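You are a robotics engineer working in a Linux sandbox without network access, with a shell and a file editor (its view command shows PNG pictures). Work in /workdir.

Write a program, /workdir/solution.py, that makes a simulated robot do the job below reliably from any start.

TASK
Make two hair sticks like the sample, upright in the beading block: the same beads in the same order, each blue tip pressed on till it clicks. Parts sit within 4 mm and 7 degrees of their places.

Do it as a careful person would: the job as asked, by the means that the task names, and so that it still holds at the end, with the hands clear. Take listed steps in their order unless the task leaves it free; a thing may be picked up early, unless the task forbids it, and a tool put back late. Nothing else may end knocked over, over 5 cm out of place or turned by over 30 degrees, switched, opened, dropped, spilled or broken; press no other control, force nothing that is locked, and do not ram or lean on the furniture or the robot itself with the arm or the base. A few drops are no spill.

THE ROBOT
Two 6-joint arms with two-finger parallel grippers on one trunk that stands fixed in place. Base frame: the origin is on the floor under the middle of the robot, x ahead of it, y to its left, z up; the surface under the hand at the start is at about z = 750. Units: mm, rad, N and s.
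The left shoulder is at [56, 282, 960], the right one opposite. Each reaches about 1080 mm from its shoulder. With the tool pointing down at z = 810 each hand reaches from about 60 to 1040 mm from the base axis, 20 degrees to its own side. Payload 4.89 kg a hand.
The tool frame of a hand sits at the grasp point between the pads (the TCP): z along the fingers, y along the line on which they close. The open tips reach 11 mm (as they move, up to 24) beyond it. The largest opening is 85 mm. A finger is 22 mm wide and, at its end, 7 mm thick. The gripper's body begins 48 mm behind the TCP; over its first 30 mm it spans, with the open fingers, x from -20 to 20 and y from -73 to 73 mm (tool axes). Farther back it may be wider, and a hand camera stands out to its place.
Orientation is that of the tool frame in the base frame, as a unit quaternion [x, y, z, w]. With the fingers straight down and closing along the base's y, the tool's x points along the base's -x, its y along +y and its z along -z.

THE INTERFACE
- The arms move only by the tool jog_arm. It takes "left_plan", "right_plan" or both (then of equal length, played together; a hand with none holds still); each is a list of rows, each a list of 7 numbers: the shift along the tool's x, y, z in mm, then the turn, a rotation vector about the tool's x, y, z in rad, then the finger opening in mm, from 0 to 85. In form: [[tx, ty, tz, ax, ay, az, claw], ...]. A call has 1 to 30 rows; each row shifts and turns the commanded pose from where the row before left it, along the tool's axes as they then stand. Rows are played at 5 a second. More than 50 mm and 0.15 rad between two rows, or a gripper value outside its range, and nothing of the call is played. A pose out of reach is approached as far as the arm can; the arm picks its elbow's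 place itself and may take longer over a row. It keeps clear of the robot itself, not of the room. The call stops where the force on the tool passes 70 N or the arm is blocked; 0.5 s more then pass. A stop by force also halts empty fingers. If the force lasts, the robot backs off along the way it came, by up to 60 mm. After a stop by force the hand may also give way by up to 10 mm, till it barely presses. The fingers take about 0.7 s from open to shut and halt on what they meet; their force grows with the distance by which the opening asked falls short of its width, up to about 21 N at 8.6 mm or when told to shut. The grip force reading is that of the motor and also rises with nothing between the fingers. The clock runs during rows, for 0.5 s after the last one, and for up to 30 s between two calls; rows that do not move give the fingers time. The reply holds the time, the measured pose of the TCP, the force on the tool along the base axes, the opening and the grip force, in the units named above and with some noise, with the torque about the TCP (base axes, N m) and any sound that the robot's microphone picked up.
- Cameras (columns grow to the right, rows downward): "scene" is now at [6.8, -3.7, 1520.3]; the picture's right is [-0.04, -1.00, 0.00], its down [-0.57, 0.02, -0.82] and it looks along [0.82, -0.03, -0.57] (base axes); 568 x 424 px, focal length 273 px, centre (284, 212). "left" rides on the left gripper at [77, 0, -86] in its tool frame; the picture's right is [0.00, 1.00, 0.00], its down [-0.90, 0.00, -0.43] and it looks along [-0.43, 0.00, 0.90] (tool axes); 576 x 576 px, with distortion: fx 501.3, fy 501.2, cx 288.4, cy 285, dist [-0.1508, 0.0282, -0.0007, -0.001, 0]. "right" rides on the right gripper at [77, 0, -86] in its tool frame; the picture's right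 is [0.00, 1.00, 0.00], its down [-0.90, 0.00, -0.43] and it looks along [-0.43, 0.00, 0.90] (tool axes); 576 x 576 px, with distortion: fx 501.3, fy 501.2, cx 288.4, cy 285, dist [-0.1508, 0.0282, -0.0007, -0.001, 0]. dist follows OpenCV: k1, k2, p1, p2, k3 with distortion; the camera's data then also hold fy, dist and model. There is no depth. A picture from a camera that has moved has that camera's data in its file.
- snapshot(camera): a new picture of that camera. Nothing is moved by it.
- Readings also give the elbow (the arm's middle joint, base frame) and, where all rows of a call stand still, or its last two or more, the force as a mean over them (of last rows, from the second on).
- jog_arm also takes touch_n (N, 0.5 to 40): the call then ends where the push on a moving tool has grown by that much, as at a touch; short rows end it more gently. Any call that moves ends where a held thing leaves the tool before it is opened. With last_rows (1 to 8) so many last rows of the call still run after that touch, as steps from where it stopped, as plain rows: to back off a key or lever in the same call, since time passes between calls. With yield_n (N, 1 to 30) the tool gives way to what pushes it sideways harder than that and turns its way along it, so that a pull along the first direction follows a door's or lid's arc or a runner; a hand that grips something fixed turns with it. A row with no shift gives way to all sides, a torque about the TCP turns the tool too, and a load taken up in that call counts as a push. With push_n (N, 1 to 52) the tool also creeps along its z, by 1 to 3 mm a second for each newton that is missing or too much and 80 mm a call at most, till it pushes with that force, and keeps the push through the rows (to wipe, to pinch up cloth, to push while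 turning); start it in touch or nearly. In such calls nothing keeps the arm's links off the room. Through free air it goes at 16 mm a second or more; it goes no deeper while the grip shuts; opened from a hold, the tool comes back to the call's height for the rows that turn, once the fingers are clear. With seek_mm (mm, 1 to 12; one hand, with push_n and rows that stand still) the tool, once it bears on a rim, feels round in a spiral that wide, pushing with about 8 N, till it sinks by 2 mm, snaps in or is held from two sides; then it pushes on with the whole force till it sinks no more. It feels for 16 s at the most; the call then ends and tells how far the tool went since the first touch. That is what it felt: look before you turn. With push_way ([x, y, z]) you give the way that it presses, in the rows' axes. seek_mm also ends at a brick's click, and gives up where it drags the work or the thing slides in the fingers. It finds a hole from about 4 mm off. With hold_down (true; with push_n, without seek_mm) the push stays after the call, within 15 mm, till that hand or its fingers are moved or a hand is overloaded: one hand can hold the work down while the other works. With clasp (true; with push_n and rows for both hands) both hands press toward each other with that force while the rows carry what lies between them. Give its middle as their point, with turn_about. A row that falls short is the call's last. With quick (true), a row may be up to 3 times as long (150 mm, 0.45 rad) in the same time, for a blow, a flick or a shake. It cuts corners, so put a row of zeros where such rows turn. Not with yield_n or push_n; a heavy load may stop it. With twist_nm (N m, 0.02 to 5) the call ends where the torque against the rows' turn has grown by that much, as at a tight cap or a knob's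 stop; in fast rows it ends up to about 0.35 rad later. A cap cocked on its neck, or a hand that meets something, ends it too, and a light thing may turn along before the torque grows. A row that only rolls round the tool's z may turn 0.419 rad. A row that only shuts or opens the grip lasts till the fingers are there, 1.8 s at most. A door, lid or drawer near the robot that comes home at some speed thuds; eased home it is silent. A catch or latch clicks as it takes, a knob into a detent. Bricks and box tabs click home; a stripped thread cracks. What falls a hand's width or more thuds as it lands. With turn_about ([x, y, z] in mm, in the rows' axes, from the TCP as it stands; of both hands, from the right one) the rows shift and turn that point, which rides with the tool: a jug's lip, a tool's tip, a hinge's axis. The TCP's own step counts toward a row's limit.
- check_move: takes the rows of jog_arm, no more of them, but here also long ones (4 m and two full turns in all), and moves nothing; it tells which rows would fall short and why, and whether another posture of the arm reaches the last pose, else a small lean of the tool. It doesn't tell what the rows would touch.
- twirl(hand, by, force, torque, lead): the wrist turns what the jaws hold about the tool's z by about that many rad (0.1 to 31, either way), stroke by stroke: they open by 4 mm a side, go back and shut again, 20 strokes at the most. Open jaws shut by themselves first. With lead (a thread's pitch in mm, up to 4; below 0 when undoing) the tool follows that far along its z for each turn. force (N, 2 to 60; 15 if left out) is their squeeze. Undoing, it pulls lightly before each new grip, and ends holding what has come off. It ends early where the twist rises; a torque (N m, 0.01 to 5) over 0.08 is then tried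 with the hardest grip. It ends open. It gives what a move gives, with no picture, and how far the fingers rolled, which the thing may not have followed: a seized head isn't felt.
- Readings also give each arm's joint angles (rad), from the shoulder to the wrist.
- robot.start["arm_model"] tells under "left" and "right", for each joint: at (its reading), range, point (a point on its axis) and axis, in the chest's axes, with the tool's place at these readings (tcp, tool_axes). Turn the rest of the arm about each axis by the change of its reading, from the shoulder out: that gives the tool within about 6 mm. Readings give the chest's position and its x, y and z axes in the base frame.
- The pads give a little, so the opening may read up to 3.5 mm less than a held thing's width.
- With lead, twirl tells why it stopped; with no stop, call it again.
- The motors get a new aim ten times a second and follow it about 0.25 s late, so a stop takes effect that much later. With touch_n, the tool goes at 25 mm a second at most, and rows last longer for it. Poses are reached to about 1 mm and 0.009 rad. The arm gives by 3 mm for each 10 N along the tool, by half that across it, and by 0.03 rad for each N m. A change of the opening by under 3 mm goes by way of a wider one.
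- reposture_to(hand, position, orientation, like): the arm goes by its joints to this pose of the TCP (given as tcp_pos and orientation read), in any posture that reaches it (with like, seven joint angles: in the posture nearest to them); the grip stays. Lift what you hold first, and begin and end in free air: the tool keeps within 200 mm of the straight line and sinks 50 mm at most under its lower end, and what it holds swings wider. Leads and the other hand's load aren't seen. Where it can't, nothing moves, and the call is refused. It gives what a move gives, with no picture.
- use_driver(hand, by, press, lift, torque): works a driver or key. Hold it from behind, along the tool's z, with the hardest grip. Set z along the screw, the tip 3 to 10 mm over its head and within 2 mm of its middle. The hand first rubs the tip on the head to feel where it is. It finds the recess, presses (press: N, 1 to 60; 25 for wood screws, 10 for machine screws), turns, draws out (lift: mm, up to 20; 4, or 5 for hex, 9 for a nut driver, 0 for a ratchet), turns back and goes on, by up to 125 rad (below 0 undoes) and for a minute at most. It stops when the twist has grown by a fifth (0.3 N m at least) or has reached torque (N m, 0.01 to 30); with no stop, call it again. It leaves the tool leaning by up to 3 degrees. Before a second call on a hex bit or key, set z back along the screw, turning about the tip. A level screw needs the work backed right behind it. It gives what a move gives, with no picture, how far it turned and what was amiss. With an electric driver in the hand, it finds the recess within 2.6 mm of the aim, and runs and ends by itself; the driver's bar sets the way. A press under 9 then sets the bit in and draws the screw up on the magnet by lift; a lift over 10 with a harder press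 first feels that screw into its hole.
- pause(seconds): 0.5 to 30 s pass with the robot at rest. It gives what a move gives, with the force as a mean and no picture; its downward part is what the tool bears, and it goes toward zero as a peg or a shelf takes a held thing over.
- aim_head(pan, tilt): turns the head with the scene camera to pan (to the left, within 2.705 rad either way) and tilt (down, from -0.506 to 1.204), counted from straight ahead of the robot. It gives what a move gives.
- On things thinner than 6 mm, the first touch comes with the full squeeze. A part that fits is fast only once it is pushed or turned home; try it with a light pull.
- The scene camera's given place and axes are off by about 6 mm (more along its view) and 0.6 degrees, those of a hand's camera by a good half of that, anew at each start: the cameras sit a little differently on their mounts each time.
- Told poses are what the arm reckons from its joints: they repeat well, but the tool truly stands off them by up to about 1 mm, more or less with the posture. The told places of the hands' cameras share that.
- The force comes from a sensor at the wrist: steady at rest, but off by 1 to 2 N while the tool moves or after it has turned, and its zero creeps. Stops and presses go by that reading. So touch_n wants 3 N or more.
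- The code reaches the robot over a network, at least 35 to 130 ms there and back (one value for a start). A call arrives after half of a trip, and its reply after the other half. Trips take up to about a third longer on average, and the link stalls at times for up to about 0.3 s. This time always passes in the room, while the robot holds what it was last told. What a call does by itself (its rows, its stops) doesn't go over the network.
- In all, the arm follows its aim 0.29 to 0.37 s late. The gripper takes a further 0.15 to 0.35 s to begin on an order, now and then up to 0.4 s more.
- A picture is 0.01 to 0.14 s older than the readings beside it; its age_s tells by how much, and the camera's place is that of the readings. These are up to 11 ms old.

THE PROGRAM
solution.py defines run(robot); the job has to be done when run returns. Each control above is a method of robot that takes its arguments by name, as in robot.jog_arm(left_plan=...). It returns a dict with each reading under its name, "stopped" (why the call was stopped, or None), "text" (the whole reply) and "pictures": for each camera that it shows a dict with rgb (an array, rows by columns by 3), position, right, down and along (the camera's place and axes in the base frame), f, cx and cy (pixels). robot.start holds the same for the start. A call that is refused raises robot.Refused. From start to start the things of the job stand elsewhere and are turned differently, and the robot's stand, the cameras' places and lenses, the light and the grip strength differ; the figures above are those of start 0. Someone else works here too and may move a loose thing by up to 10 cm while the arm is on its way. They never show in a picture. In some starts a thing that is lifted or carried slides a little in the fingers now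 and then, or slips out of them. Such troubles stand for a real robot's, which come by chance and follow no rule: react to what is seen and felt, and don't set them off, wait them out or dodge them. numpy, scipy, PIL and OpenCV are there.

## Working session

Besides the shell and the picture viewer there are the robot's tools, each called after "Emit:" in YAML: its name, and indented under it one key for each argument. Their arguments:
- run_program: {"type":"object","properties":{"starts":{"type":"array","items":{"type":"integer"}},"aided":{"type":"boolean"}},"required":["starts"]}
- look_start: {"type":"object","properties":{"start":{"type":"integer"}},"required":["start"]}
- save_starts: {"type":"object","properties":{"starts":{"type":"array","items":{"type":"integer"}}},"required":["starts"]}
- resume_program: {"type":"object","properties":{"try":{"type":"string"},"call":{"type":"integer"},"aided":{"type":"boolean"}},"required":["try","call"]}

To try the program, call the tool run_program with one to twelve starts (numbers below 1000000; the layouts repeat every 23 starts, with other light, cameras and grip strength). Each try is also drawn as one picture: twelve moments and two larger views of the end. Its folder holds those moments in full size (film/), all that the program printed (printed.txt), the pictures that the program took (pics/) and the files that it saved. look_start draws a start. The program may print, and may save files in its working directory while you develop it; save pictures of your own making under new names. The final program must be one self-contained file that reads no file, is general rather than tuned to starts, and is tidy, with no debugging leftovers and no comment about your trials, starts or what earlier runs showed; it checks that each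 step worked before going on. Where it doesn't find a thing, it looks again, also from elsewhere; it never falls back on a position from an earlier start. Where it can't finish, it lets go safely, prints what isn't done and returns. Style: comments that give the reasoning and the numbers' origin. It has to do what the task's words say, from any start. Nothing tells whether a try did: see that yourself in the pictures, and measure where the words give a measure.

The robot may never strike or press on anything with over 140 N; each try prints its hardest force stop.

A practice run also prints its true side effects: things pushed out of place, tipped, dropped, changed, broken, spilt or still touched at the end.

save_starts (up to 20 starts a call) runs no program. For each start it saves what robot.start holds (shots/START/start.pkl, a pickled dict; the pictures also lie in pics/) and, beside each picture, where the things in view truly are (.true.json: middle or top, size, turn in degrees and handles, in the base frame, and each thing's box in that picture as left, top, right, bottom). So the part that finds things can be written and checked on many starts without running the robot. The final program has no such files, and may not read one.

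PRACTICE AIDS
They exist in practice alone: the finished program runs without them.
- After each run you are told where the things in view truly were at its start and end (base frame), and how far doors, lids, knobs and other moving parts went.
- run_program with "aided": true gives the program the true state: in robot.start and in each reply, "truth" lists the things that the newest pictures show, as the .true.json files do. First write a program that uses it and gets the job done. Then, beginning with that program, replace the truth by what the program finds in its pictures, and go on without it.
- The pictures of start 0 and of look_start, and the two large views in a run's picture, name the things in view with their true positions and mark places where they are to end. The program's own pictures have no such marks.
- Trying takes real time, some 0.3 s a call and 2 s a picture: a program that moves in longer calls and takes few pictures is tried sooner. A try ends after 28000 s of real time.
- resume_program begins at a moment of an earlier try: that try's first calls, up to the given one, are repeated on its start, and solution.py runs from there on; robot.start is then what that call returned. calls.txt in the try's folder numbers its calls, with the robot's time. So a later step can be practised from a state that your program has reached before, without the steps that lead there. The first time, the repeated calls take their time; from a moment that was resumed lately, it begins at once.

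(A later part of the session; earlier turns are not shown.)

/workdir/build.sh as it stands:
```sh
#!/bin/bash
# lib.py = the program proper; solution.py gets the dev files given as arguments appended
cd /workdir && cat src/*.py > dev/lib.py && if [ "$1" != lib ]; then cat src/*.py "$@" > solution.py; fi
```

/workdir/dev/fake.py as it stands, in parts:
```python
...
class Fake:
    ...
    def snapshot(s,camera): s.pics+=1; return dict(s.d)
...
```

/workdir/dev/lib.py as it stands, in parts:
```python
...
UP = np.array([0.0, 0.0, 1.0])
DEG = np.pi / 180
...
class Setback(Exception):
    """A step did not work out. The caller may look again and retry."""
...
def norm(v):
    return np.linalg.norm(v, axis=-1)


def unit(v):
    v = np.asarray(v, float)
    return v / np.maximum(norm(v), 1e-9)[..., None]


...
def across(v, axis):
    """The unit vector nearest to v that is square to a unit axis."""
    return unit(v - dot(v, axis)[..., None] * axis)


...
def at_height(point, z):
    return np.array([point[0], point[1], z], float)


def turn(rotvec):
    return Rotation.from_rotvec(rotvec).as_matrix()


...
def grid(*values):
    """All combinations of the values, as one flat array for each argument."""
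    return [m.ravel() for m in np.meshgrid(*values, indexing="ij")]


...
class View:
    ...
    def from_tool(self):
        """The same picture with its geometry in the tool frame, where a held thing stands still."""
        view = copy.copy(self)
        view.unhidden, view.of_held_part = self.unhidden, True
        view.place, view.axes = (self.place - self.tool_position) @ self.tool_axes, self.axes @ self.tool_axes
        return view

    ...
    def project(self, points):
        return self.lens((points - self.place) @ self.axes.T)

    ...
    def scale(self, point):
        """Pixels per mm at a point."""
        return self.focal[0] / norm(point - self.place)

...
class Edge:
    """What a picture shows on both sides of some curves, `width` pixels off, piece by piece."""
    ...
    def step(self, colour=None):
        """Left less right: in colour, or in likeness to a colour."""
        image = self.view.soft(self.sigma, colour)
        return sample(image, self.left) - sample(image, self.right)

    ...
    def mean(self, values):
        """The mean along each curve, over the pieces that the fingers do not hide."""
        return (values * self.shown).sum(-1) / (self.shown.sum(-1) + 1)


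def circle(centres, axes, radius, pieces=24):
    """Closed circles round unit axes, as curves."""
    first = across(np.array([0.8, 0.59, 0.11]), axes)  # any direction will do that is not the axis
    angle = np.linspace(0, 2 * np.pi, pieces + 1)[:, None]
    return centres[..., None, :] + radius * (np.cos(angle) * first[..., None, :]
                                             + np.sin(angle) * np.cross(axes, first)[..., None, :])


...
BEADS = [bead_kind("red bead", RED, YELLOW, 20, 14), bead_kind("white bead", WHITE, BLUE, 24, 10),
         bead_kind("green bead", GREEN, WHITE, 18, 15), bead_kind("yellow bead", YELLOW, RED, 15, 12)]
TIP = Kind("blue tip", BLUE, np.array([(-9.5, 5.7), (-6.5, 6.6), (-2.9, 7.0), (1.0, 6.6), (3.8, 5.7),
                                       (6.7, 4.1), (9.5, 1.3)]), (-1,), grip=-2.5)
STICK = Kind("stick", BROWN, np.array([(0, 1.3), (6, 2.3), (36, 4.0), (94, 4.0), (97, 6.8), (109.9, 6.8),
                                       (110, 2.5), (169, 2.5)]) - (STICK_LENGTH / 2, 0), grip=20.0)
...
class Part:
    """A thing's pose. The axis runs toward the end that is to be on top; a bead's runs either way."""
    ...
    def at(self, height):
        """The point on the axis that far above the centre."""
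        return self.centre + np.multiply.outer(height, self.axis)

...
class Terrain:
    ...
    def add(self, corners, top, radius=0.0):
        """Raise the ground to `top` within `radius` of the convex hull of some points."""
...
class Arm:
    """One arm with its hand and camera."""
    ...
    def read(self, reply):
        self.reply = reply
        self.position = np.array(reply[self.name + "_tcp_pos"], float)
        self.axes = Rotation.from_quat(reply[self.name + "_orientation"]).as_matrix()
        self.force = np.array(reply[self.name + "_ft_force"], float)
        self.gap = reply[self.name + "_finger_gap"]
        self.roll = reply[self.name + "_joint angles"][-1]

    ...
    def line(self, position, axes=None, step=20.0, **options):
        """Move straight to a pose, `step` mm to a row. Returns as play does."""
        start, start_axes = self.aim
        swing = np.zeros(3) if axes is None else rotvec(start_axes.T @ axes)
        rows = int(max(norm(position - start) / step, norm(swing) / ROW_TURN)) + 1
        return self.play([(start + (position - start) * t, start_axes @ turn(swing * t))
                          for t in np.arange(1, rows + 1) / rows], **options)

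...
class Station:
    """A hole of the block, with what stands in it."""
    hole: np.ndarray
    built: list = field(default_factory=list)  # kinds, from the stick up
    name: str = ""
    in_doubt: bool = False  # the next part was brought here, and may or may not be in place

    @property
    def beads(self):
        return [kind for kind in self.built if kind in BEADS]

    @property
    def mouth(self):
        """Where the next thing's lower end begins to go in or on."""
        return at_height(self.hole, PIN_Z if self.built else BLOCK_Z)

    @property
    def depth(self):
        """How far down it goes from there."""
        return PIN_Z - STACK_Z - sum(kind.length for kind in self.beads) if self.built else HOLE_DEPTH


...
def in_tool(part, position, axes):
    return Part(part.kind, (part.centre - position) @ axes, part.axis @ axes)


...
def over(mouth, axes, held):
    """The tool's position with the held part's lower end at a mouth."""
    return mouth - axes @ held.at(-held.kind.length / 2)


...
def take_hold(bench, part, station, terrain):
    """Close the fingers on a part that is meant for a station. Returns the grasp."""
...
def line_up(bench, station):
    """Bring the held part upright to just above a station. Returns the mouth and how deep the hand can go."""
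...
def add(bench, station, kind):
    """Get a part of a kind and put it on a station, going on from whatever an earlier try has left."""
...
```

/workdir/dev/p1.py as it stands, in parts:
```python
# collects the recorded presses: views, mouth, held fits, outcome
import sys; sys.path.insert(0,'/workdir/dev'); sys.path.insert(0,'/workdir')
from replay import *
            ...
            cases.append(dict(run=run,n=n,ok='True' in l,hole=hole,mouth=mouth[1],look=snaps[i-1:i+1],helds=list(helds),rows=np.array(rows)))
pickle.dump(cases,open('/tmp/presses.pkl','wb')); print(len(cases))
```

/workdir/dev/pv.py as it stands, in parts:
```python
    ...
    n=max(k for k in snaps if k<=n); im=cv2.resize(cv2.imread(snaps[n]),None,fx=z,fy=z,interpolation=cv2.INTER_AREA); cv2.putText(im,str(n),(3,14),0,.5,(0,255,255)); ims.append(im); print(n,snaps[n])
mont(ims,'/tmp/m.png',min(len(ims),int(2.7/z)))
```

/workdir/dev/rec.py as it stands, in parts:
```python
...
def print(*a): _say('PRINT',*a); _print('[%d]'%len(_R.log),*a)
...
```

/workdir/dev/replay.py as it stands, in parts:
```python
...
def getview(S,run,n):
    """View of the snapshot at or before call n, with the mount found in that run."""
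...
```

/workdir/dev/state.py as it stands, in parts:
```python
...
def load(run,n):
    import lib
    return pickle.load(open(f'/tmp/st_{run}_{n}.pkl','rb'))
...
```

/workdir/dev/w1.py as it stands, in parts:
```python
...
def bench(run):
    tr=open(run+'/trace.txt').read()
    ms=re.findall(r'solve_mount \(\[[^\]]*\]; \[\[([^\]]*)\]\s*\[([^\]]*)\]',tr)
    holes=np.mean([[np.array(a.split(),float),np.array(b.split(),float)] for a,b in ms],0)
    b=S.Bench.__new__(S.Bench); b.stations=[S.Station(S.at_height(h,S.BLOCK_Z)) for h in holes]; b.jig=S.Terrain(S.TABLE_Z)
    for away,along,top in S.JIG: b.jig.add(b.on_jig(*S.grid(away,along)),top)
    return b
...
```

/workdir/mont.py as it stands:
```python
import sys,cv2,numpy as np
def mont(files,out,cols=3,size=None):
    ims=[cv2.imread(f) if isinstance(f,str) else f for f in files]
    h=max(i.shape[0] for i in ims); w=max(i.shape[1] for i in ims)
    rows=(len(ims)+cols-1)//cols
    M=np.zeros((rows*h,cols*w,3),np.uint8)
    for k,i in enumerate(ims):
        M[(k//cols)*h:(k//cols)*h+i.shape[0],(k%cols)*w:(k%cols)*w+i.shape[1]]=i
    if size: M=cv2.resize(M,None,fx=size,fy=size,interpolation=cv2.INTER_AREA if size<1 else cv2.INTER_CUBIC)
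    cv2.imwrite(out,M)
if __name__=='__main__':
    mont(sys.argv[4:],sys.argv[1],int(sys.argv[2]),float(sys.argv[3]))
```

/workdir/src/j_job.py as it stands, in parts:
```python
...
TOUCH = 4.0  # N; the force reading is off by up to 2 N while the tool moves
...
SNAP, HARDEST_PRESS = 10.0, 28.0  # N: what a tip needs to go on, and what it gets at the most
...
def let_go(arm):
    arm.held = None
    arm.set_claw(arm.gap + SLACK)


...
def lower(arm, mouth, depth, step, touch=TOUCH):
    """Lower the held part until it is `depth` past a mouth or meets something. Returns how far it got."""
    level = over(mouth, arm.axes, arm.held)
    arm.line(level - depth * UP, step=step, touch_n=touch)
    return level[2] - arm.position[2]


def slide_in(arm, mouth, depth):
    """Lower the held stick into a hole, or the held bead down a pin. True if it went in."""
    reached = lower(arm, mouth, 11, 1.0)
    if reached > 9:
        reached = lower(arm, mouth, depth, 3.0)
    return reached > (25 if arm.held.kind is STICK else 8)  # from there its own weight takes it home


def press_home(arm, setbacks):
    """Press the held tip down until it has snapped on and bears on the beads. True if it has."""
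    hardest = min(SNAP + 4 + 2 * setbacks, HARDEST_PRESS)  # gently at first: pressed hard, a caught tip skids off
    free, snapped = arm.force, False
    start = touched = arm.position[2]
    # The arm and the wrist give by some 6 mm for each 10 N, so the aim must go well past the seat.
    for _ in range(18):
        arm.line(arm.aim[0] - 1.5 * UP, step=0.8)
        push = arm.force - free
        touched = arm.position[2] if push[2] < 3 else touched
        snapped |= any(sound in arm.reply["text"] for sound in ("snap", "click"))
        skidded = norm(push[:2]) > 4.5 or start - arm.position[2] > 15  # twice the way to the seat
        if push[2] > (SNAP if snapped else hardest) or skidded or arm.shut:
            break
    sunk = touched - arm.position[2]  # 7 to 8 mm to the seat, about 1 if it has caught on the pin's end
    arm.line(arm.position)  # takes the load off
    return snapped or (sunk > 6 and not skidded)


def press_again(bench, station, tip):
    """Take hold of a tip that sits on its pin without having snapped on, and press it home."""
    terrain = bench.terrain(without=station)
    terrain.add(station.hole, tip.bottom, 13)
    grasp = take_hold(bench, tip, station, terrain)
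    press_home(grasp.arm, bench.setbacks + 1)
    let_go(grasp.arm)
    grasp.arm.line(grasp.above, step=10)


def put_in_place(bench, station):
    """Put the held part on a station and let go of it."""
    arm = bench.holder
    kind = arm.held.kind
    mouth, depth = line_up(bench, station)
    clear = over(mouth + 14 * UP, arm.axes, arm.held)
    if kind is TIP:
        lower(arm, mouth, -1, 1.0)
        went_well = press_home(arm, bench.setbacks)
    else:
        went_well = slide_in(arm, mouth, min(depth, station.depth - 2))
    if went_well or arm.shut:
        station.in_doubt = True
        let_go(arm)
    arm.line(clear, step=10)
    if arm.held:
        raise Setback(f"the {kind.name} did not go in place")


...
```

```bash
cd /workdir && python3 - <<'EOF'
import pickle,numpy as np
np.set_printoptions(precision=2,suppress=True,linewidth=220)
out=pickle.load(open('/tmp/p2.pkl','rb'))
g=[o for o in out if o[4]>3.6]
mz=np.array([o[6] for o in g]); f=np.array([o[3][0] for o in g]); lean=np.array([o[8] for o in g])
print(len(g),np.corrcoef(mz,f)[0,1],np.polyfit(mz-935,f,1),f.std(),(f-np.polyval(np.polyfit(mz,f,1),mz)).std())
A=np.array([o[5] for o in out]); print('aim',A.mean(0),A.std(0))
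c=np.array([o[7] for o in g]); print('contact vs mz',np.corrcoef(mz,c)[0,1],c.std())
cases=pickle.load(open('/tmp/presses.pkl','rb'))
pk=[]
for c in cases:
    if c['ok']:
        z=c['rows'][:,0,2]; F=c['rows'][:,1,2]-c['rows'][0,1,2]; k=4+np.argmin(np.diff(z)[4:]); pk.append(F[:k+1].max())
print('force before snap',np.percentile(pk,[0,5,50,95,100]))
EOF
cat > dev/p3.py <<'EOF'
import sys; sys.path.insert(0,'/workdir/dev'); sys.path.insert(0,'/workdir')
from replay import *
import lib as S
from lib import *
from mont import mont
cases=pickle.load(open('/tmp/presses.pkl','rb')); res=[]
for c in cases:
    n,hc,ha=c['helds'][-1]; v=getview(S,c['run'],n).from_tool(); held=Part(TIP,hc,unit(ha))
    ang,sk=grid(np.arange(-60,61,1.5)*DEG,np.arange(-.06,.061,.02))
    axes=unit(turn(np.outer(ang,(0,1,0)))@held.axis+np.outer(sk,(0,1,0))); apex=held.at(-2.5)+12*axes
    e=Edge(v,circle(apex,axes,1.3,12),0.35*v.scale(apex[0])); st=e.step()
    s=abs(np.median(st.mean(-1),-1)); k=np.argmax(s); second=s[abs(ang-ang[k])>14*DEG].max()
    res.append((c['run'][-12:],n,c['ok'],ang[k]/DEG,s[k],second,np.median(st.mean(-1),-1)[k],v.rgb[290:460,208:368,::-1].clip(0,255),v.project(apex[k])-(208,290),v.project(held.at(9.5))-(208,290)))
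a=np.array([r[3] for r in res]); print(np.percentile(a,[0,2,5,25,50,75,95,98,100])); print(np.percentile([r[4] for r in res],[0,5,25,50,75,100]),np.percentile([r[5] for r in res],[0,50,95,100]),np.mean([r[6]>0 for r in res]))
ims=[]
for r in res:
    if not r[2] or abs(r[3])>9:
        print(*r[:3],'%.0f s %.1f 2nd %.1f'%r[3:6]); im=cv2.resize((255*(r[7]/255)**.7).astype(np.uint8),None,fx=1.5,fy=1.5)
        cv2.line(im,(80,int(r[8][1]*1.5)),(100,int(r[8][1]*1.5)),(0,255,255)); cv2.line(im,(145,int(r[9][1]*1.5)),(165,int(r[9][1]*1.5)),(0,0,255)); cv2.putText(im,'%s %d %.0f'%(r[0],r[2],r[3]),(3,14),0,.45,(0,255,255)); ims.append(im)
mont(ims[:18],'/tmp/m.png',6)
EOF
python3 dev/p3.py
```

```text
136 0.32847253345607014 [ 0.21 -0.18] 0.500640601233624 0.47286181793129517
aim [ 0.2  -0.02] [0.43 0.37]
contact vs mz 0.06584661328850133 0.5720381437764441
force before snap [ 6.9  7.7  8.8  9.8 10.4]
[-60.  -60.  -60.  -49.5   4.5  21.   55.5  58.5  60. ]
[ 8.16 11.03 14.28 18.33 26.87 55.57] [ 4.81 12.29 20.63 31.29] 0.6827586206896552
018_start115 397 True -50 s 25.3 2nd 13.7
018_start115 636 True -36 s 20.7 2nd 17.0
018_start116 347 True 56 s 22.8 2nd 16.0
018_start116 527 True -51 s 12.0 2nd 11.1
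018_start117 333 True 54 s 12.8 2nd 10.9
018_start117 515 True 20 s 13.3 2nd 10.5
018_start118 387 True -52 s 48.6 2nd 16.0
018_start118 569 True -52 s 15.9 2nd 10.1
018_start119 330 True 54 s 36.1 2nd 15.0
018_start119 512 True -50 s 48.8 2nd 12.7
018_start120 355 True -48 s 26.9 2nd 12.4
018_start120 542 True -52 s 52.4 2nd 16.3
018_start121 365 True 20 s 15.3 2nd 13.8
018_start121 633 True -12 s 16.5 2nd 14.0
018_start122 336 True -32 s 32.6 2nd 31.3
018_start122 524 True 46 s 16.2 2nd 11.6
018_start123 330 True -57 s 25.5 2nd 12.7
018_start123 582 False 4 s 10.6 2nd 4.8
018_start124 328 True -54 s 40.4 2nd 11.9
018_start124 512 True 58 s 37.8 2nd 26.6
018_start125 379 True -54 s 41.0 2nd 14.3
018_start125 626 True -51 s 35.0 2nd 14.5
018_start126 316 True 26 s 39.8 2nd 16.3
018_start126 497 False -56 s 55.6 2nd 9.9
020_start150 561 True 58 s 28.1 2nd 13.0
020_start151 340 True 18 s 16.1 2nd 9.8
020_start151 523 True 26 s 39.9 2nd 10.6
020_start152 356 True 40 s 46.0 2nd 13.2
020_start152 540 True 60 s 25.5 2nd 16.1
020_start153 311 True -48 s 22.8 2nd 15.4
020_start153 495 True -60 s 18.9 2nd 14.7
020_start154 336 True 20 s 15.7 2nd 15.2
020_start154 521 True -52 s 14.1 2nd 12.0
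020_start155 396 True 36 s 43.3 2nd 9.6
020_start155 605 True -58 s 37.8 2nd 16.7
020_start156 308 True 18 s 11.5 2nd 11.1
020_start156 493 True 18 s 11.3 2nd 8.5
020_start157 329 True 18 s 15.9 2nd 8.4
020_start157 511 True -50 s 11.8 2nd 10.3
020_start158 451 True -50 s 25.3 2nd 16.4
020_start158 646 True -52 s 27.1 2nd 14.0
020_start159 325 True 18 s 11.1 2nd 11.0
020_start159 539 True -60 s 14.6 2nd 9.1
020_start160 328 True -46 s 13.9 2nd 11.0
020_start160 511 True -57 s 13.8 2nd 13.7
020_start168 364 True 56 s 30.2 2nd 14.8
020_start168 554 True 56 s 17.1 2nd 12.9
021_start185 381 True 52 s 22.1 2nd 16.4
021_start185 641 True -60 s 9.6 2nd 8.5
021_start187 371 True -50 s 34.4 2nd 21.2
021_start188 339 True 20 s 19.5 2nd 13.7
021_start188 532 True 50 s 46.6 2nd 14.3
021_start192 314 True -60 s 12.6 2nd 10.8
021_start192 517 True -10 s 17.6 2nd 8.6
021_start193 554 True 20 s 13.0 2nd 9.2
021_start195 315 True -12 s 11.7 2nd 11.4
021_start195 494 True -10 s 16.5 2nd 16.2
021_start197 400 True 20 s 19.5 2nd 8.0
021_start197 606 True 26 s 26.2 2nd 9.9
021_start198 375 True 36 s 48.2 2nd 21.1
021_start198 556 True 48 s 12.8 2nd 11.9
021_start202 305 True 18 s 15.0 2nd 10.7
021_start202 511 True -54 s 14.3 2nd 12.1
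021_start203 351 True -48 s 25.7 2nd 20.7
021_start203 539 True -12 s 11.7 2nd 8.2
021_start204 388 True 21 s 11.0 2nd 10.6
021_start206 331 True 18 s 15.0 2nd 11.7
021_start206 511 True -60 s 15.9 2nd 9.1
022_start208 683 True 24 s 15.1 2nd 11.9
022_start209 337 True 48 s 12.0 2nd 9.1
022_start209 534 True 20 s 12.5 2nd 10.2
022_start212 443 True 18 s 16.9 2nd 11.0
022_start212 636 True -10 s 9.5 2nd 9.0
022_start213 353 True 20 s 18.8 2nd 18.8
022_start213 540 True 24 s 19.6 2nd 18.5
022_start214 331 True 57 s 28.9 2nd 24.4
022_start217 350 True -54 s 43.0 2nd 15.1
022_start217 547 True 18 s 14.3 2nd 13.0
022_start219 329 True 52 s 21.3 2nd 13.7
022_start222 313 True 18 s 17.6 2nd 16.4
022_start222 514 True -12 s 13.1 2nd 12.4
022_start223 361 True -56 s 40.3 2nd 15.3
022_start224 380 True -48 s 23.8 2nd 13.5
022_start224 566 True -48 s 19.3 2nd 10.7
022_start227 384 True 20 s 13.3 2nd 8.0
022_start227 570 True 26 s 22.7 2nd 8.9
022_start228 356 True 20 s 15.3 2nd 11.9
022_start228 591 True -50 s 19.8 2nd 10.1
023_start230 345 True 18 s 12.4 2nd 8.8
023_start233 354 True 26 s 30.9 2nd 15.2
023_start233 539 True 26 s 28.0 2nd 8.4
023_start234 342 True 46 s 28.7 2nd 9.8
023_start234 531 True -60 s 29.5 2nd 9.8
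023_start238 333 True -50 s 8.2 2nd 7.1
023_start238 552 True -50 s 28.4 2nd 11.9
023_start239 345 True 20 s 14.8 2nd 9.3
023_start239 590 True 51 s 21.0 2nd 13.7
023_start241 380 True -50 s 26.8 2nd 16.9
023_start241 562 True 18 s 16.9 2nd 14.9
023_start242 347 True 20 s 20.0 2nd 17.2
023_start243 350 True 48 s 25.4 2nd 9.1
023_start243 533 True -60 s 35.8 2nd 10.6
023_start244 358 True 34 s 44.8 2nd 21.0
023_start248 307 True 16 s 18.2 2nd 15.7
023_start248 493 True -12 s 9.2 2nd 8.1
023_start249 324 True -52 s 32.7 2nd 11.6
023_start249 557 True -60 s 17.6 2nd 11.7
023_start252 332 True -50 s 22.5 2nd 14.5
023_start252 522 True -12 s 11.2 2nd 8.7
024_start230 353 True 18 s 15.2 2nd 7.1
024_start230 536 True -44 s 46.1 2nd 29.5
024_start254 351 True 21 s 12.4 2nd 11.5
024_start254 530 True 56 s 14.6 2nd 12.3
024_start255 349 True 52 s 21.0 2nd 14.7
024_start255 535 False -51 s 18.3 2nd 14.0
024_start255 557 False -32 s 23.6 2nd 9.6
024_start255 605 True -18 s 42.9 2nd 13.3
024_start258 418 True 20 s 16.2 2nd 8.8
024_start258 697 True 18 s 15.8 2nd 12.8
024_start259 353 True 20 s 14.7 2nd 9.2
024_start259 539 True -52 s 43.7 2nd 13.7
024_start260 344 True 45 s 22.6 2nd 20.2
024_start260 542 False 58 s 19.0 2nd 17.2
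024_start260 562 True 57 s 23.1 2nd 17.3
024_start263 535 True -60 s 19.2 2nd 11.7
024_start268 319 True 18 s 15.3 2nd 9.2
024_start268 647 True -10 s 10.3 2nd 9.9
024_start269 340 True 20 s 12.9 2nd 12.3
024_start269 526 True -60 s 14.5 2nd 12.0
024_start270 356 True -50 s 28.0 2nd 15.6
024_start270 544 True 24 s 20.6 2nd 15.7
024_start273 406 True 20 s 14.3 2nd 12.1
024_start273 592 True -46 s 14.7 2nd 13.4
024_start274 355 True -12 s 12.3 2nd 12.3
024_start274 539 True 18 s 10.0 2nd 8.8
```

View /tmp/m.png

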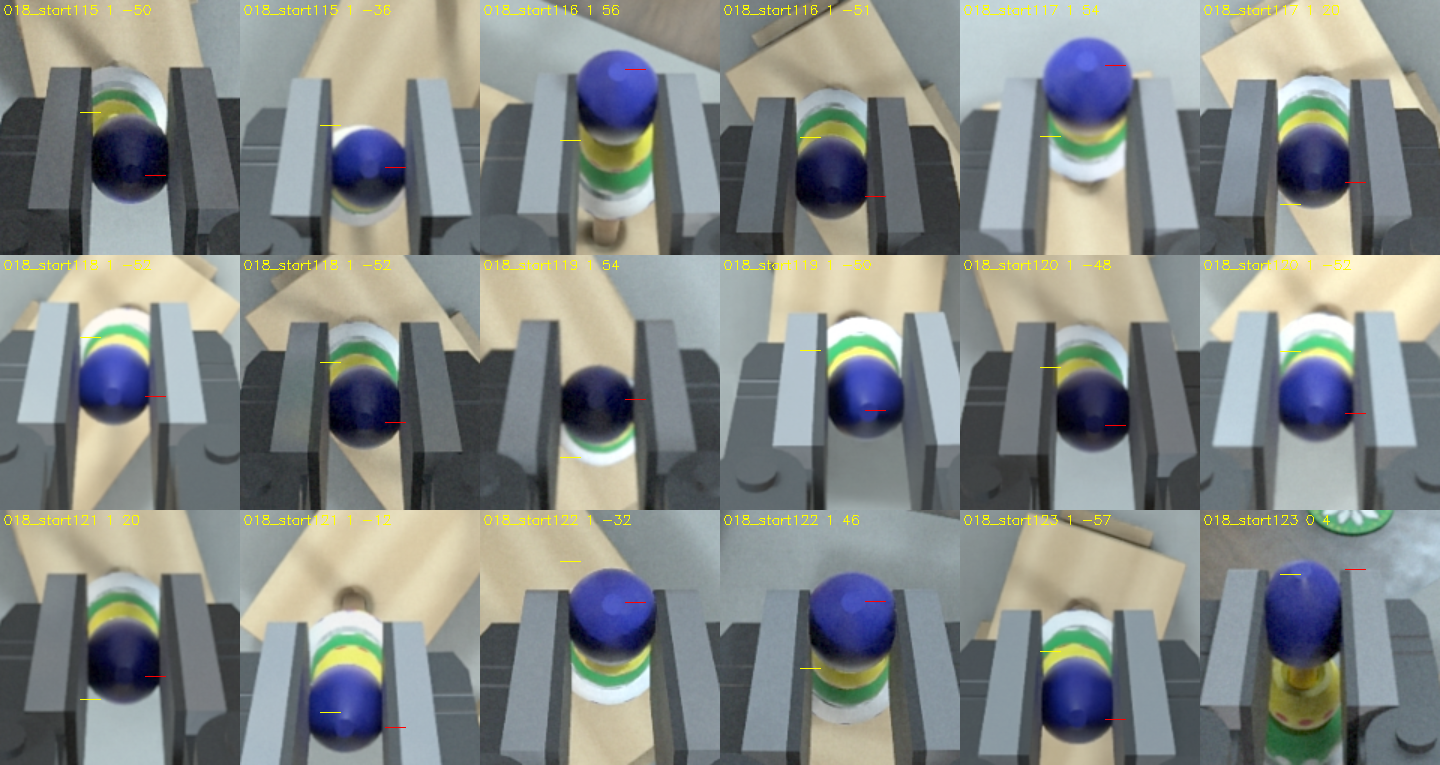

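```bash
cd /workdir && python3 - <<'EOF'
p='src/j_job.py'; s=open(p).read()
a=s.index('def press_home'); b=s.index('def press_again')
s=s[:a]+'''def trim(arm, mouth):
    """Centre the held part over a mouth by the measured pose, which may stand a mm off the aim."""
    for _ in range(2):
        offset = at_height(over(mouth, arm.axes, arm.held) - arm.position, 0)
        if norm(offset) > 0.6:  # less is within the scatter of each arrival
            arm.line(arm.aim[0] + 0.8 * offset)


def heard_snap(arm):
    return any(sound in arm.reply["text"] for sound in ("snap", "click"))


def press_home(arm, setbacks):
    """Press the held tip down until it has snapped on and bears on the beads. True if it has.

    Only the sound tells: a tip that has skidded off the pin comes to bear on the beads too.
    """
    hardest = min(SNAP + 4 + 2 * setbacks, HARDEST_PRESS)  # gently at first: pressed hard, a caught tip skids off
    free, start, snapped = arm.force, arm.position[2], False
    # The arm and the wrist give by some 6 mm for each 10 N, so the aim must go well past the seat.
    for _ in range(18):
        arm.line(arm.aim[0] - 1.5 * UP, step=0.8)
        push = arm.force - free
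        snapped |= heard_snap(arm)
        skidded = norm(push[:2]) > 4.5 or start - arm.position[2] > 15  # the seat is some 10 mm down
        if push[2] > (SNAP if snapped else hardest) or skidded or arm.shut:
            break
    arm.line(arm.position)  # takes the load off
    return snapped or heard_snap(arm)


'''+s[b:]
old='''        lower(arm, mouth, -1, 1.0)
        went_well = press_home'''
assert s.count(old)==1
s=s.replace(old,'''        lower(arm, mouth, -1, 1.0)
        trim(arm, mouth)
        went_well = press_home''')
open(p,'w').write(s)
EOF
cat > dev/t_press.py <<'EOF'


def run(robot):
    np.set_printoptions(precision=2, suppress=True, linewidth=200)
    arm = Arm(robot, "right"); arm.claw = 0.0
    def truth():
        t = robot.snapshot(camera="right").get("truth") or []
        t = t.get('things', []) if isinstance(t, dict) else t
        d = {y['name']: (np.array(y['centre']), y['tilt']) for y in t if y['name'] in ('pointed tip', 'small bead') and y['centre'][1] > 150}
        print('   ', d); return d
    arm.line(arm.position + 3 * UP); arm.aim = arm.position + (0, 0, -8), arm.axes
    arm.line(arm.position + 24 * UP, step=10); arm.aim = arm.position, arm.axes
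    print('lifted', arm.position, arm.force, arm.gap)
    d = truth()
    arm.held = in_tool(Part(TIP, d['pointed tip'][0], UP), arm.position, arm.axes)
    bead = d['small bead'][0]; mouth = at_height(bead + (bead - (925, 190, 0)) * 0.12, 935)
    arm.line(over(mouth + 3 * UP, arm.axes, arm.held), step=4)
    lower(arm, mouth, -1, 1.0); print('before', over(mouth, arm.axes, arm.held) - arm.position)
    trim(arm, mouth); print('after', over(mouth, arm.axes, arm.held) - arm.position)
    print(press_home(arm, 0), arm.position, arm.force); truth()
EOF
./build.sh dev/t_press.py; awk 'length>120' src/*.py
```

```text
(no output)
```

Emit:
resume_program:
  try: "025_start283"
  call: 580
  aided: true

```text
start 283: the program ran to its end; ended at 1245 s after 17 calls; force stops 0; side effects: stick bead yellow is still touched; stick tip is still touched; picture: runs/028_start283/film.png
truly, at the start (base frame, mm): hair stick middle [795.0, 150.0, 774.0], turned 0.0 degrees; barrel bead middle [932.0, 365.0, 765.0], turned 25.0 degrees; disc bead middle [759.0, 81.0, 760.0], turned -17.0 degrees; round bead middle [860.0, 14.0, 765.0], turned -170.0 degrees; hair stick middle [842.0, 150.0, 774.0], turned 0.0 degrees; barrel bead middle [942.0, 11.0, 765.0], turned 103.0 degrees; round bead middle [983.0, 66.0, 765.0], turned -81.0 degrees; small bead middle [870.0, -147.0, 756.0], turned -50.0 degrees; pointed tip middle [744.0, 33.0, 757.0], turned -58.0 degrees; pointed tip middle [833.0, -102.0, 757.0], turned 155.0 degrees; wooden liner brush middle [815.0, -195.0, 753.0], turned 103.0 degrees; cotton bud middle [885.0, -210.0, 752.0], turned 70.0 degrees; blue paint jar lid middle [925.0, -125.0, 785.0], turned -80.0 degrees; cotton bud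 middle [908.0, -235.0, 752.0], turned 81.0 degrees; blue paint jar middle [925.0, -125.0, 768.0], turned -80.0 degrees; necklace middle [922.0, -312.0, 752.0], turned -90.0 degrees
truly, at the end (base frame, mm): hair stick middle [925.0, 190.0, 850.0], turned 38.0 degrees; disc bead middle [923.0, 107.0, 895.0], turned 88.0 degrees; round bead middle [925.0, 189.0, 907.0], turned 176.0 degrees; small bead middle [923.0, 107.0, 921.0], turned -73.0 degrees; hair stick middle [924.0, 108.0, 850.0], turned 20.0 degrees; barrel bead middle [923.0, 108.0, 883.0], turned 111.0 degrees; round bead middle [923.0, 107.0, 907.0], turned 17.0 degrees; small bead middle [910.0, 187.0, 913.0], turned -18.0 degrees; pointed tip middle [923.0, 106.0, 936.0], turned -145.0 degrees; pointed tip middle [916.0, 188.0, 930.0], turned -58.0 degrees; beading block middle [924.0, 149.0, 784.0], turned -90.0 degrees; small project board middle [890.0, 150.0, 762.0], turned -90.0 degrees; sample middle [982.0, 300.0, 852.0], turned -90.0 degrees; white paint jar lid middle [1072.0, 205.0, 785.0], turned -98.0 degrees; yellow paint jar lid middle [1055.0, 278.0, 785.0], turned -68.0 degrees; white paint jar middle [1072.0, 205.0, 768.0], turned -98.0 degrees
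lifted [908.6 187.  965.4] [-0.1  0.1 -0.5] 13.6
    {'small bead': (array([918., 189., 941.]), 2), 'pointed tip': (array([926., 191., 959.]), 9)}
before [-0.04  0.48 -1.3 ]
after [-0.04  0.48 -1.3 ]
False [898.  185.1 936.7] [0.1 0.  0.2]
    {'small bead': (array([910., 187., 913.]), 48), 'pointed tip': (array([916., 188., 930.]), 9)}
```

```bash
cd /workdir && python3 - <<'EOF'
p='src/j_job.py'; s=open(p).read()
a=s.index('def press_home'); b=s.index('def press_again')
s=s[:a]+'''def press_home(arm, setbacks, caught_above=np.inf):
    """Press the held tip down until it has snapped on and bears on the beads. True if it has.

    Only the sound tells: a tip that has skidded off the pin comes to bear on the beads too.
    Resistance with the tool still above the level `caught_above` ends the press early.
    """
    hardest = min(SNAP + 4 + 2 * setbacks, HARDEST_PRESS)
    free, start, snapped = arm.force, arm.position[2], False
    # The arm and the wrist give by some 6 mm for each 10 N, so the aim must go well past the seat.
    for _ in range(18):
        arm.line(arm.aim[0] - 1.5 * UP, step=0.8)
        push = arm.force - free
        snapped |= heard_snap(arm)
        limit = SNAP if snapped else TOUCH if arm.position[2] > caught_above else hardest
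        skidded = norm(push[:2]) > 4.5 or start - arm.position[2] > 13  # the seat is some 10 mm down
        if push[2] > limit or skidded or arm.shut:
            break
    arm.line(arm.position)  # takes the load off
    return snapped or heard_snap(arm)


def press_on(arm, mouth, setbacks):
    """Set the held tip on a pin and press it home. True if it has snapped on; if not, it is drawn off again."""
    lower(arm, mouth, -1, 1.0)
    trim(arm, mouth)
    level = over(mouth, arm.axes, arm.held)
    # At a touch the pin is 2.6 mm deep in the bore, or 1 mm if it has caught on the tip's face, off which
    # it would skid. The held tip's height may be misjudged, though, so every second try presses on regardless.
    if press_home(arm, setbacks, np.inf if setbacks % 2 else level[2] - 1.6):
        return True
    if not arm.shut:  # after a skid the pads may pinch the top bead: strip it off while it is still on the pin
        arm.line(level + 2 * UP, step=2)
        arm.line(level + 2 * UP - 25 * across(arm.axes[:, 2], UP), step=2)
    return False


'''+s[b:]
a=s.index('    clear = over(mouth + 14 * UP'); b=s.index('    if arm.held:\n        raise Setback(f"the {kind.name} did not go')
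s=s[:a]+'''    clear = over(mouth + 14 * UP, arm.axes, arm.held)[2]
    if kind is TIP:
        went_well = press_on(arm, mouth, bench.setbacks)
    else:
        went_well = slide_in(arm, mouth, min(depth, station.depth - 2))
    if went_well or arm.shut:
        station.in_doubt = True
        let_go(arm)
    arm.line(at_height(arm.aim[0], clear), step=10)
'''+s[b:]
open(p,'w').write(s)
EOF
cat > dev/t_press.py <<'EOF'


def run(robot):
    np.set_printoptions(precision=2, suppress=True, linewidth=200)
    arm = Arm(robot, "right"); arm.claw = 0.0
    def truth(what):
        t = robot.snapshot(camera="right").get("truth") or []
        t = t.get('things', []) if isinstance(t, dict) else t
        d = {y['name']: (np.array(y['centre']), y['tilt']) for y in t if y['name'] in ('pointed tip', 'small bead', 'hair stick') and y['centre'][1] > 150}
        print(what, arm.position, arm.force, arm.gap, *[f'{k} {v[0]} {v[1]}' for k, v in d.items()]); return d
    d = truth('start')
    arm.held = in_tool(Part(TIP, d['pointed tip'][0], UP), arm.position, arm.axes)
    mouth = np.array([926., 190, 935]); level = over(mouth, arm.axes, arm.held); fwd = across(arm.axes[:, 2], UP)
    if arm.force[2] > 10:
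        arm.aim = np.array([909.6, 186.7, 954.2 - 22.5]), arm.axes
        arm.line(arm.position); truth('unloaded')
        arm.line(level + 2 * UP, step=2); truth('lifted')
        for k in (8, 16, 25):
            arm.line(level + 2 * UP - k * fwd, step=2); truth('back')
        return
    print('false alarm', press_home(arm, 0, 0)); truth('pressed')
    arm.line(level + 2 * UP, step=2); truth('lifted')
    arm.line(level + 2 * UP - 25 * fwd, step=2); d = truth('back')
    for off in (3.5, -3.5, 2.5, -2.5, 0):
        bead = d['small bead'][0]; mouth = at_height(bead + (bead - (925, 190, 0)) * 0.12, 935) + off * fwd
        arm.line(over(mouth + 5 * UP, arm.axes, arm.held), step=6)
        r = press_on(arm, mouth, 0); d = truth(f'offset {off} {r}')
        if r: break
EOF
./build.sh dev/t_press.py; awk 'length>120' src/*.py; sed -n '/^def put_in_place/,/^def has_arrived/p' src/j_job.py
```

```text
def put_in_place(bench, station):
    """Put the held part on a station and let go of it."""
    arm = bench.holder
    kind = arm.held.kind
    mouth, depth = line_up(bench, station)
    clear = over(mouth + 14 * UP, arm.axes, arm.held)[2]
    if kind is TIP:
        went_well = press_on(arm, mouth, bench.setbacks)
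    else:
        went_well = slide_in(arm, mouth, min(depth, station.depth - 2))
    if went_well or arm.shut:
        station.in_doubt = True
        let_go(arm)
    arm.line(at_height(arm.aim[0], clear), step=10)
    if arm.held:
        raise Setback(f"the {kind.name} did not go in place")


def has_arrived(bench, station, kind):
```

Emit:
resume_program:
  try: "025_start283"
  call: 580
  aided: true

```text
start 283: the program ran to its end; ended at 1235 s after 11 calls; force stops 0; side effects: stick bead yellow is still touched; stick tip is still touched; picture: runs/029_start283/film.png
truly, at the start (base frame, mm): hair stick middle [795.0, 150.0, 774.0], turned 0.0 degrees; barrel bead middle [932.0, 365.0, 765.0], turned 25.0 degrees; disc bead middle [759.0, 81.0, 760.0], turned -17.0 degrees; round bead middle [860.0, 14.0, 765.0], turned -170.0 degrees; hair stick middle [842.0, 150.0, 774.0], turned 0.0 degrees; barrel bead middle [942.0, 11.0, 765.0], turned 103.0 degrees; round bead middle [983.0, 66.0, 765.0], turned -81.0 degrees; small bead middle [870.0, -147.0, 756.0], turned -50.0 degrees; pointed tip middle [744.0, 33.0, 757.0], turned -58.0 degrees; pointed tip middle [833.0, -102.0, 757.0], turned 155.0 degrees; wooden liner brush middle [815.0, -195.0, 753.0], turned 103.0 degrees; cotton bud middle [885.0, -210.0, 752.0], turned 70.0 degrees; blue paint jar lid middle [925.0, -125.0, 785.0], turned -80.0 degrees; cotton bud middle [908.0, -235.0, 752.0], turned 81.0 degrees; blue paint jar middle [925.0, -125.0, 768.0], turned -80.0 degrees; necklace middle [922.0, -312.0, 752.0], turned -90.0 degrees
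truly, at the end (base frame, mm): hair stick middle [908.0, 187.0, 854.0], turned 33.0 degrees; disc bead middle [898.0, 107.0, 898.0], turned 88.0 degrees; round bead middle [897.0, 184.0, 910.0], turned 172.0 degrees; small bead middle [893.0, 107.0, 923.0], turned -73.0 degrees; hair stick middle [907.0, 108.0, 854.0], turned 20.0 degrees; barrel bead middle [901.0, 107.0, 886.0], turned 110.0 degrees; disc bead middle [899.0, 185.0, 898.0], turned 94.0 degrees; round bead middle [896.0, 107.0, 910.0], turned 17.0 degrees; small bead middle [893.0, 184.0, 928.0], turned -11.0 degrees; pointed tip middle [891.0, 106.0, 938.0], turned -145.0 degrees; pointed tip middle [901.0, 185.0, 946.0], turned -58.0 degrees; beading block middle [920.0, 149.0, 789.0], turned -90.0 degrees; small project board middle [890.0, 150.0, 762.0], turned -90.0 degrees; sample middle [982.0, 300.0, 852.0], turned -90.0 degrees; white paint jar lid middle [1072.0, 205.0, 785.0], turned -98.0 degrees; yellow paint jar lid middle [1055.0, 278.0, 785.0], turned -68.0 degrees
start [908.7 186.3 943.6] [ 3.   0.8 18.6] 13.6 hair stick [921. 189. 850.] 3 small bead [919. 188. 919.] 3 pointed tip [926. 190. 938.] 8
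unloaded [907.9 186.1 945. ] [1.3 0.7 4.1] 13.6 hair stick [920. 189. 851.] 3 small bead [918. 188. 921.] 2 pointed tip [926. 190. 939.] 9
lifted [908.3 186.2 950.8] [ 0.8  0.1 -0.5] 13.6 hair stick [921. 189. 851.] 2 small bead [918. 188. 927.] 2 pointed tip [926. 190. 945.] 9
back [900.5 185.1 951. ] [ 0.8  0.4 -0.4] 13.6 hair stick [917. 188. 852.] 5 small bead [910. 187. 927.] 2 pointed tip [918. 189. 945.] 9
back [892.8 183.2 951.6] [ 0.9  0.7 -1. ] 13.6 hair stick [912. 187. 853.] 8 small bead [902. 185. 927.] 2 pointed tip [910. 187. 946.] 9
back [883.7 181.7 951.9] [1.4 1.7 0.1] 13.6 hair stick [908. 187. 854.] 11 small bead [893. 184. 928.] 4 pointed tip [901. 185. 946.] 9
```

Emit:
resume_program:
  try: "025_start283"
  call: 565
  aided: true

```text
start 283: the program ran to its end; ended at 1267 s after 48 calls; force stops 0; side effects: stick tip is still touched; picture: runs/030_start283/film.png
truly, at the start (base frame, mm): hair stick middle [795.0, 150.0, 774.0], turned 0.0 degrees; barrel bead middle [932.0, 365.0, 765.0], turned 25.0 degrees; disc bead middle [759.0, 81.0, 760.0], turned -17.0 degrees; round bead middle [860.0, 14.0, 765.0], turned -170.0 degrees; hair stick middle [842.0, 150.0, 774.0], turned 0.0 degrees; barrel bead middle [942.0, 11.0, 765.0], turned 103.0 degrees; round bead middle [983.0, 66.0, 765.0], turned -81.0 degrees; small bead middle [870.0, -147.0, 756.0], turned -50.0 degrees; pointed tip middle [744.0, 33.0, 757.0], turned -58.0 degrees; pointed tip middle [833.0, -102.0, 757.0], turned 155.0 degrees; wooden liner brush middle [815.0, -195.0, 753.0], turned 103.0 degrees; cotton bud middle [885.0, -210.0, 752.0], turned 70.0 degrees; blue paint jar lid middle [925.0, -125.0, 785.0], turned -80.0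 degrees; cotton bud middle [908.0, -235.0, 752.0], turned 81.0 degrees; blue paint jar middle [925.0, -125.0, 768.0], turned -80.0 degrees; necklace middle [922.0, -312.0, 752.0], turned -90.0 degrees
truly, at the end (base frame, mm): hair stick middle [925.0, 190.0, 850.0], turned 32.0 degrees; disc bead middle [923.0, 107.0, 895.0], turned 88.0 degrees; round bead middle [926.0, 191.0, 907.0], turned 174.0 degrees; small bead middle [923.0, 107.0, 921.0], turned -73.0 degrees; hair stick middle [924.0, 108.0, 850.0], turned 20.0 degrees; barrel bead middle [924.0, 108.0, 883.0], turned 111.0 degrees; disc bead middle [926.0, 191.0, 895.0], turned 94.0 degrees; round bead middle [923.0, 107.0, 907.0], turned 17.0 degrees; small bead middle [927.0, 191.0, 920.0], turned -17.0 degrees; pointed tip middle [923.0, 107.0, 936.0], turned -145.0 degrees; pointed tip middle [926.0, 191.0, 936.0], turned -59.0 degrees; beading block middle [925.0, 150.0, 784.0], turned -90.0 degrees; small project board middle [890.0, 150.0, 762.0], turned -90.0 degrees; sample middle [982.0, 300.0, 852.0], turned -90.0 degrees; white paint jar lid middle [1072.0, 205.0, 785.0], turned -98.0 degrees; yellow paint jar lid middle [1055.0, 278.0, 785.0], turned -68.0 degrees
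start [909.6 186.7 954.2] [-0.2  0.4  0.2] 13.6 hair stick [926. 190. 850.] 1 small bead [926. 190. 921.] 1 pointed tip [926. 190. 948.] 1
false alarm False
pressed [907.9 186.5 950. ] [0.6 0.5 2.7] 13.2 hair stick [923. 190. 850.] 2 small bead [920. 190. 921.] 2 pointed tip [925. 190. 943.] 2
lifted [909.4 186.9 951.6] [-0.1  0.  -0.6] 13.2 hair stick [923. 190. 850.] 1 small bead [922. 190. 921.] 1 pointed tip [926. 190. 946.] 2
back [884.7 181.8 952.3] [ 0.7  0.4 -0.5] 13.2 hair stick [923. 190. 850.] 1 small bead [922. 190. 921.] 1 pointed tip [902. 185. 946.] 2
offset 3.5 False [883.7 182.3 951.1] [ 0.6 -0.3  0. ] 13.2 hair stick [925. 189. 850.] 0 small bead [924. 189. 921.] 0 pointed tip [901. 186. 945.] 2
offset -3.5 False [879.4 179.8 951.1] [ 0.6 -0.2  0.1] 13.2 hair stick [925. 190. 850.] 0 small bead [925. 190. 921.] 0 pointed tip [896. 183. 945.] 2
offset 2.5 True [909.3 187.9 942.1] [ 0.5 -0.1  6.6] 13.2 hair stick [925. 190. 850.] 1 small bead [927. 191. 920.] 2 pointed tip [927. 191. 936.] 2
```

```bash
cd /workdir && python3 - <<'EOF'
p='src/j_job.py'; s=open(p).read()
a=s.index('def press_home'); b=s.index('def has_arrived')
s=s[:a]+'''def press_home(arm, station, wary=False):
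    """Press the held tip down until it has snapped on and bears on the beads. True if it has.

    Only the sound tells: a tip that has skidded off the pin comes to bear on the beads too.
    A wary press ends before that can happen, as soon as the tip seems caught on the pin's end.
    """
    hardest = min(SNAP + 4 + 2 * station.presses, HARDEST_PRESS)
    station.presses += 1
    # At a touch the pin is about 2.6 mm deep if it is in the bore, and about 1 if it is not.
    caught_above = over(station.mouth, arm.axes, arm.held)[2] - 1.6
    free, start, snapped = arm.force, arm.position[2], False
    # The arm and the wrist give by some 6 mm for each 10 N, so the aim must go well past the seat.
    for _ in range(18):
        arm.line(arm.aim[0] - 1.5 * UP, step=0.8)
        push = arm.force - free
        snapped |= heard_snap(arm)
        caught = wary and push[2] > TOUCH and arm.position[2] > caught_above
        skidded = norm(push[:2]) > 4.5 or start - arm.position[2] > 15  # the seat is some 10 mm down
        if push[2] > (SNAP if snapped else hardest) or caught or skidded or arm.shut:
            break
    arm.line(arm.position)  # takes the load off
    return snapped or heard_snap(arm)


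def press_again(bench, station, tip):
    """Take hold of a tip that sits on its pin without having snapped on, and press it home."""
    terrain = bench.terrain(without=station)
    terrain.add(station.hole, tip.bottom, 13)
    grasp = take_hold(bench, tip, station, terrain)
    press_home(grasp.arm, station)
    let_go(grasp.arm)
    grasp.arm.line(grasp.above, step=10)


def put_in_place(bench, station):
    """Put the held part on a station and let go of it."""
    arm = bench.holder
    kind = arm.held.kind
    mouth, depth = line_up(bench, station)
    clear = over(mouth + 14 * UP, arm.axes, arm.held)
    if kind is TIP:
        lower(arm, mouth, -1, 1.0)
        trim(arm, mouth)
        # If it seems caught three times running, it is rather the heights that are misjudged.
        went_well = press_home(arm, station, wary=station.presses < 3)
    else:
        went_well = slide_in(arm, mouth, min(depth, station.depth - 2))
    if went_well or arm.shut:
        station.in_doubt = True
        let_go(arm)
    arm.line(clear, step=10)
    if arm.held:
        raise Setback(f"the {kind.name} did not go in place")


'''+s[b:]
open(p,'w').write(s)
p='src/h_plan.py'; s=open(p).read()
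old="may or may not be in place\n"
assert s.count(old)==1
s=s.replace(old,old+"    presses: int = 0  # how often a tip has been pressed here\n"); open(p,'w').write(s)
EOF
./build.sh lib; python3 - <<'EOF'
import sys,pickle; sys.path.insert(0,'/workdir/dev')
from lib import *
np.set_printoptions(precision=1,suppress=True,linewidth=220)
cases=pickle.load(open('/tmp/presses.pkl','rb'))
for T,D in ((3.5,1.6),(4,1.4),(4,1.6),(4,1.8),(4.5,1.6)):
    r=[]
    for c in cases:
        n,hc,ha=c['helds'][-1]; ha=unit(ha); d=935-(c['rows'][:,0,2]+(hc-9.5*ha)@ha); F=c['rows'][:,1,2]-c['rows'][0,1,2]
        r.append((c['ok'],((F>T)&(d<D)).any()))
    r=np.array(r); print(T,D,'false alarms',r[r[:,0],1].sum(),'of',r[:,0].sum(),'caught',r[~r[:,0],1].sum(),'of',(~r[:,0]).sum())
EOF
cat > dev/t_press.py <<'EOF'


def run(robot):
    np.set_printoptions(precision=2, suppress=True, linewidth=200)
    arm = Arm(robot, "right"); arm.claw = 0.0
    def truth(what):
        t = robot.snapshot(camera="right").get("truth") or []
        t = t.get('things', []) if isinstance(t, dict) else t
        d = {y['name']: (np.array(y['centre']), y['tilt']) for y in t if y['name'] in ('pointed tip', 'small bead', 'hair stick') and y['centre'][1] > 150}
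        print(what, arm.force, *[f'{k[:5]} {v[0]}' for k, v in d.items()]); return d
    d = truth('start')
    arm.held = in_tool(Part(TIP, d['pointed tip'][0] - 0.4 * UP, UP), arm.position, arm.axes); fwd = across(arm.axes[:, 2], UP)
    for off, dz in ((1, 3), (0, 3), (0.5, 3), (4, 0), (-3, 0), (0, 0), (0, 0)):
        global PIN_Z
        PIN_Z = 935 - dz
        station = Station(np.array([925., 190, 810]), [STICK] + BEADS)
        bead = d['small bead'][0]; mouth = at_height(bead + (bead - (925, 190, 0)) * 0.12, 935) + off * fwd
        clear = over(mouth + 14 * UP, arm.axes, arm.held)
        arm.line(clear - 11 * UP, step=6); lower(arm, mouth, -1, 1.0); trim(arm, mouth)
        r = press_home(arm, station, True); truth(f'offset {off} {dz} {r}')
        if r: break
        arm.line(clear, step=10); d = truth('   lifted')
EOF
./build.sh dev/t_press.py; awk 'length>120' src/*.py
```

```text
3.5 1.6 false alarms 9 of 140 caught 5 of 5
4 1.4 false alarms 5 of 140 caught 4 of 5
4 1.6 false alarms 6 of 140 caught 5 of 5
4 1.8 false alarms 7 of 140 caught 5 of 5
4.5 1.6 false alarms 5 of 140 caught 5 of 5
```

Emit:
resume_program:
  try: "025_start283"
  call: 565
  aided: true

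```text
start 283: the program ran to its end; ended at 1262 s after 52 calls; force stops 0; side effects: stick bead yellow is still touched; stick tip is still touched; picture: runs/031_start283/film.png
truly, at the start (base frame, mm): hair stick middle [795.0, 150.0, 774.0], turned 0.0 degrees; barrel bead middle [932.0, 365.0, 765.0], turned 25.0 degrees; disc bead middle [759.0, 81.0, 760.0], turned -17.0 degrees; round bead middle [860.0, 14.0, 765.0], turned -170.0 degrees; hair stick middle [842.0, 150.0, 774.0], turned 0.0 degrees; barrel bead middle [942.0, 11.0, 765.0], turned 103.0 degrees; round bead middle [983.0, 66.0, 765.0], turned -81.0 degrees; small bead middle [870.0, -147.0, 756.0], turned -50.0 degrees; pointed tip middle [744.0, 33.0, 757.0], turned -58.0 degrees; pointed tip middle [833.0, -102.0, 757.0], turned 155.0 degrees; wooden liner brush middle [815.0, -195.0, 753.0], turned 103.0 degrees; cotton bud middle [885.0, -210.0, 752.0], turned 70.0 degrees; blue paint jar lid middle [925.0, -125.0, 785.0], turned -80.0 degrees; cotton bud middle [908.0, -235.0, 752.0], turned 81.0 degrees; blue paint jar middle [925.0, -125.0, 768.0], turned -80.0 degrees; necklace middle [922.0, -312.0, 752.0], turned -90.0 degrees
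truly, at the end (base frame, mm): hair stick middle [928.0, 191.0, 850.0], turned 36.0 degrees; disc bead middle [927.0, 109.0, 895.0], turned 87.0 degrees; round bead middle [929.0, 192.0, 907.0], turned 175.0 degrees; small bead middle [927.0, 108.0, 921.0], turned -73.0 degrees; hair stick middle [926.0, 109.0, 850.0], turned 20.0 degrees; barrel bead middle [927.0, 109.0, 883.0], turned 110.0 degrees; disc bead middle [929.0, 192.0, 894.0], turned 98.0 degrees; round bead middle [927.0, 108.0, 907.0], turned 17.0 degrees; small bead middle [930.0, 193.0, 920.0], turned -15.0 degrees; pointed tip middle [927.0, 108.0, 936.0], turned -146.0 degrees; pointed tip middle [930.0, 192.0, 936.0], turned -59.0 degrees; beading block middle [926.0, 150.0, 784.0], turned -90.0 degrees; small project board middle [890.0, 150.0, 762.0], turned -90.0 degrees; sample middle [982.0, 300.0, 852.0], turned -90.0 degrees; white paint jar lid middle [1072.0, 205.0, 785.0], turned -98.0 degrees; yellow paint jar lid middle [1055.0, 278.0, 785.0], turned -68.0 degrees
start [-0.2  0.4  0.2] hair  [926. 190. 850.] small [926. 190. 921.] point [926. 190. 948.]
offset 1 3 False [0.1 0.4 2.7] hair  [926. 190. 850.] small [927. 191. 921.] point [927. 191. 942.]
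   lifted [ 0.1 -0.2 -0.9] hair  [926. 190. 866.] small [927. 191. 937.] point [927. 191. 958.]
offset 0 3 False [ 0.2 -0.2  2.9] hair  [926. 190. 850.] small [927. 191. 921.] point [927. 191. 942.]
   lifted [ 0.   0.5 -0.8] hair  [926. 190. 866.] small [927. 191. 937.] point [927. 191. 958.]
offset 0.5 3 False [0.5 0.3 3.6] hair  [926. 190. 850.] small [927. 191. 921.] point [927. 191. 942.]
   lifted [ 0.   0.5 -0.2] hair  [926. 191. 866.] small [928. 192. 937.] point [927. 191. 958.]
offset 4 0 True [ 0.3 -0.2  4.3] hair  [928. 191. 850.] small [930. 193. 920.] point [930. 192. 936.]
```

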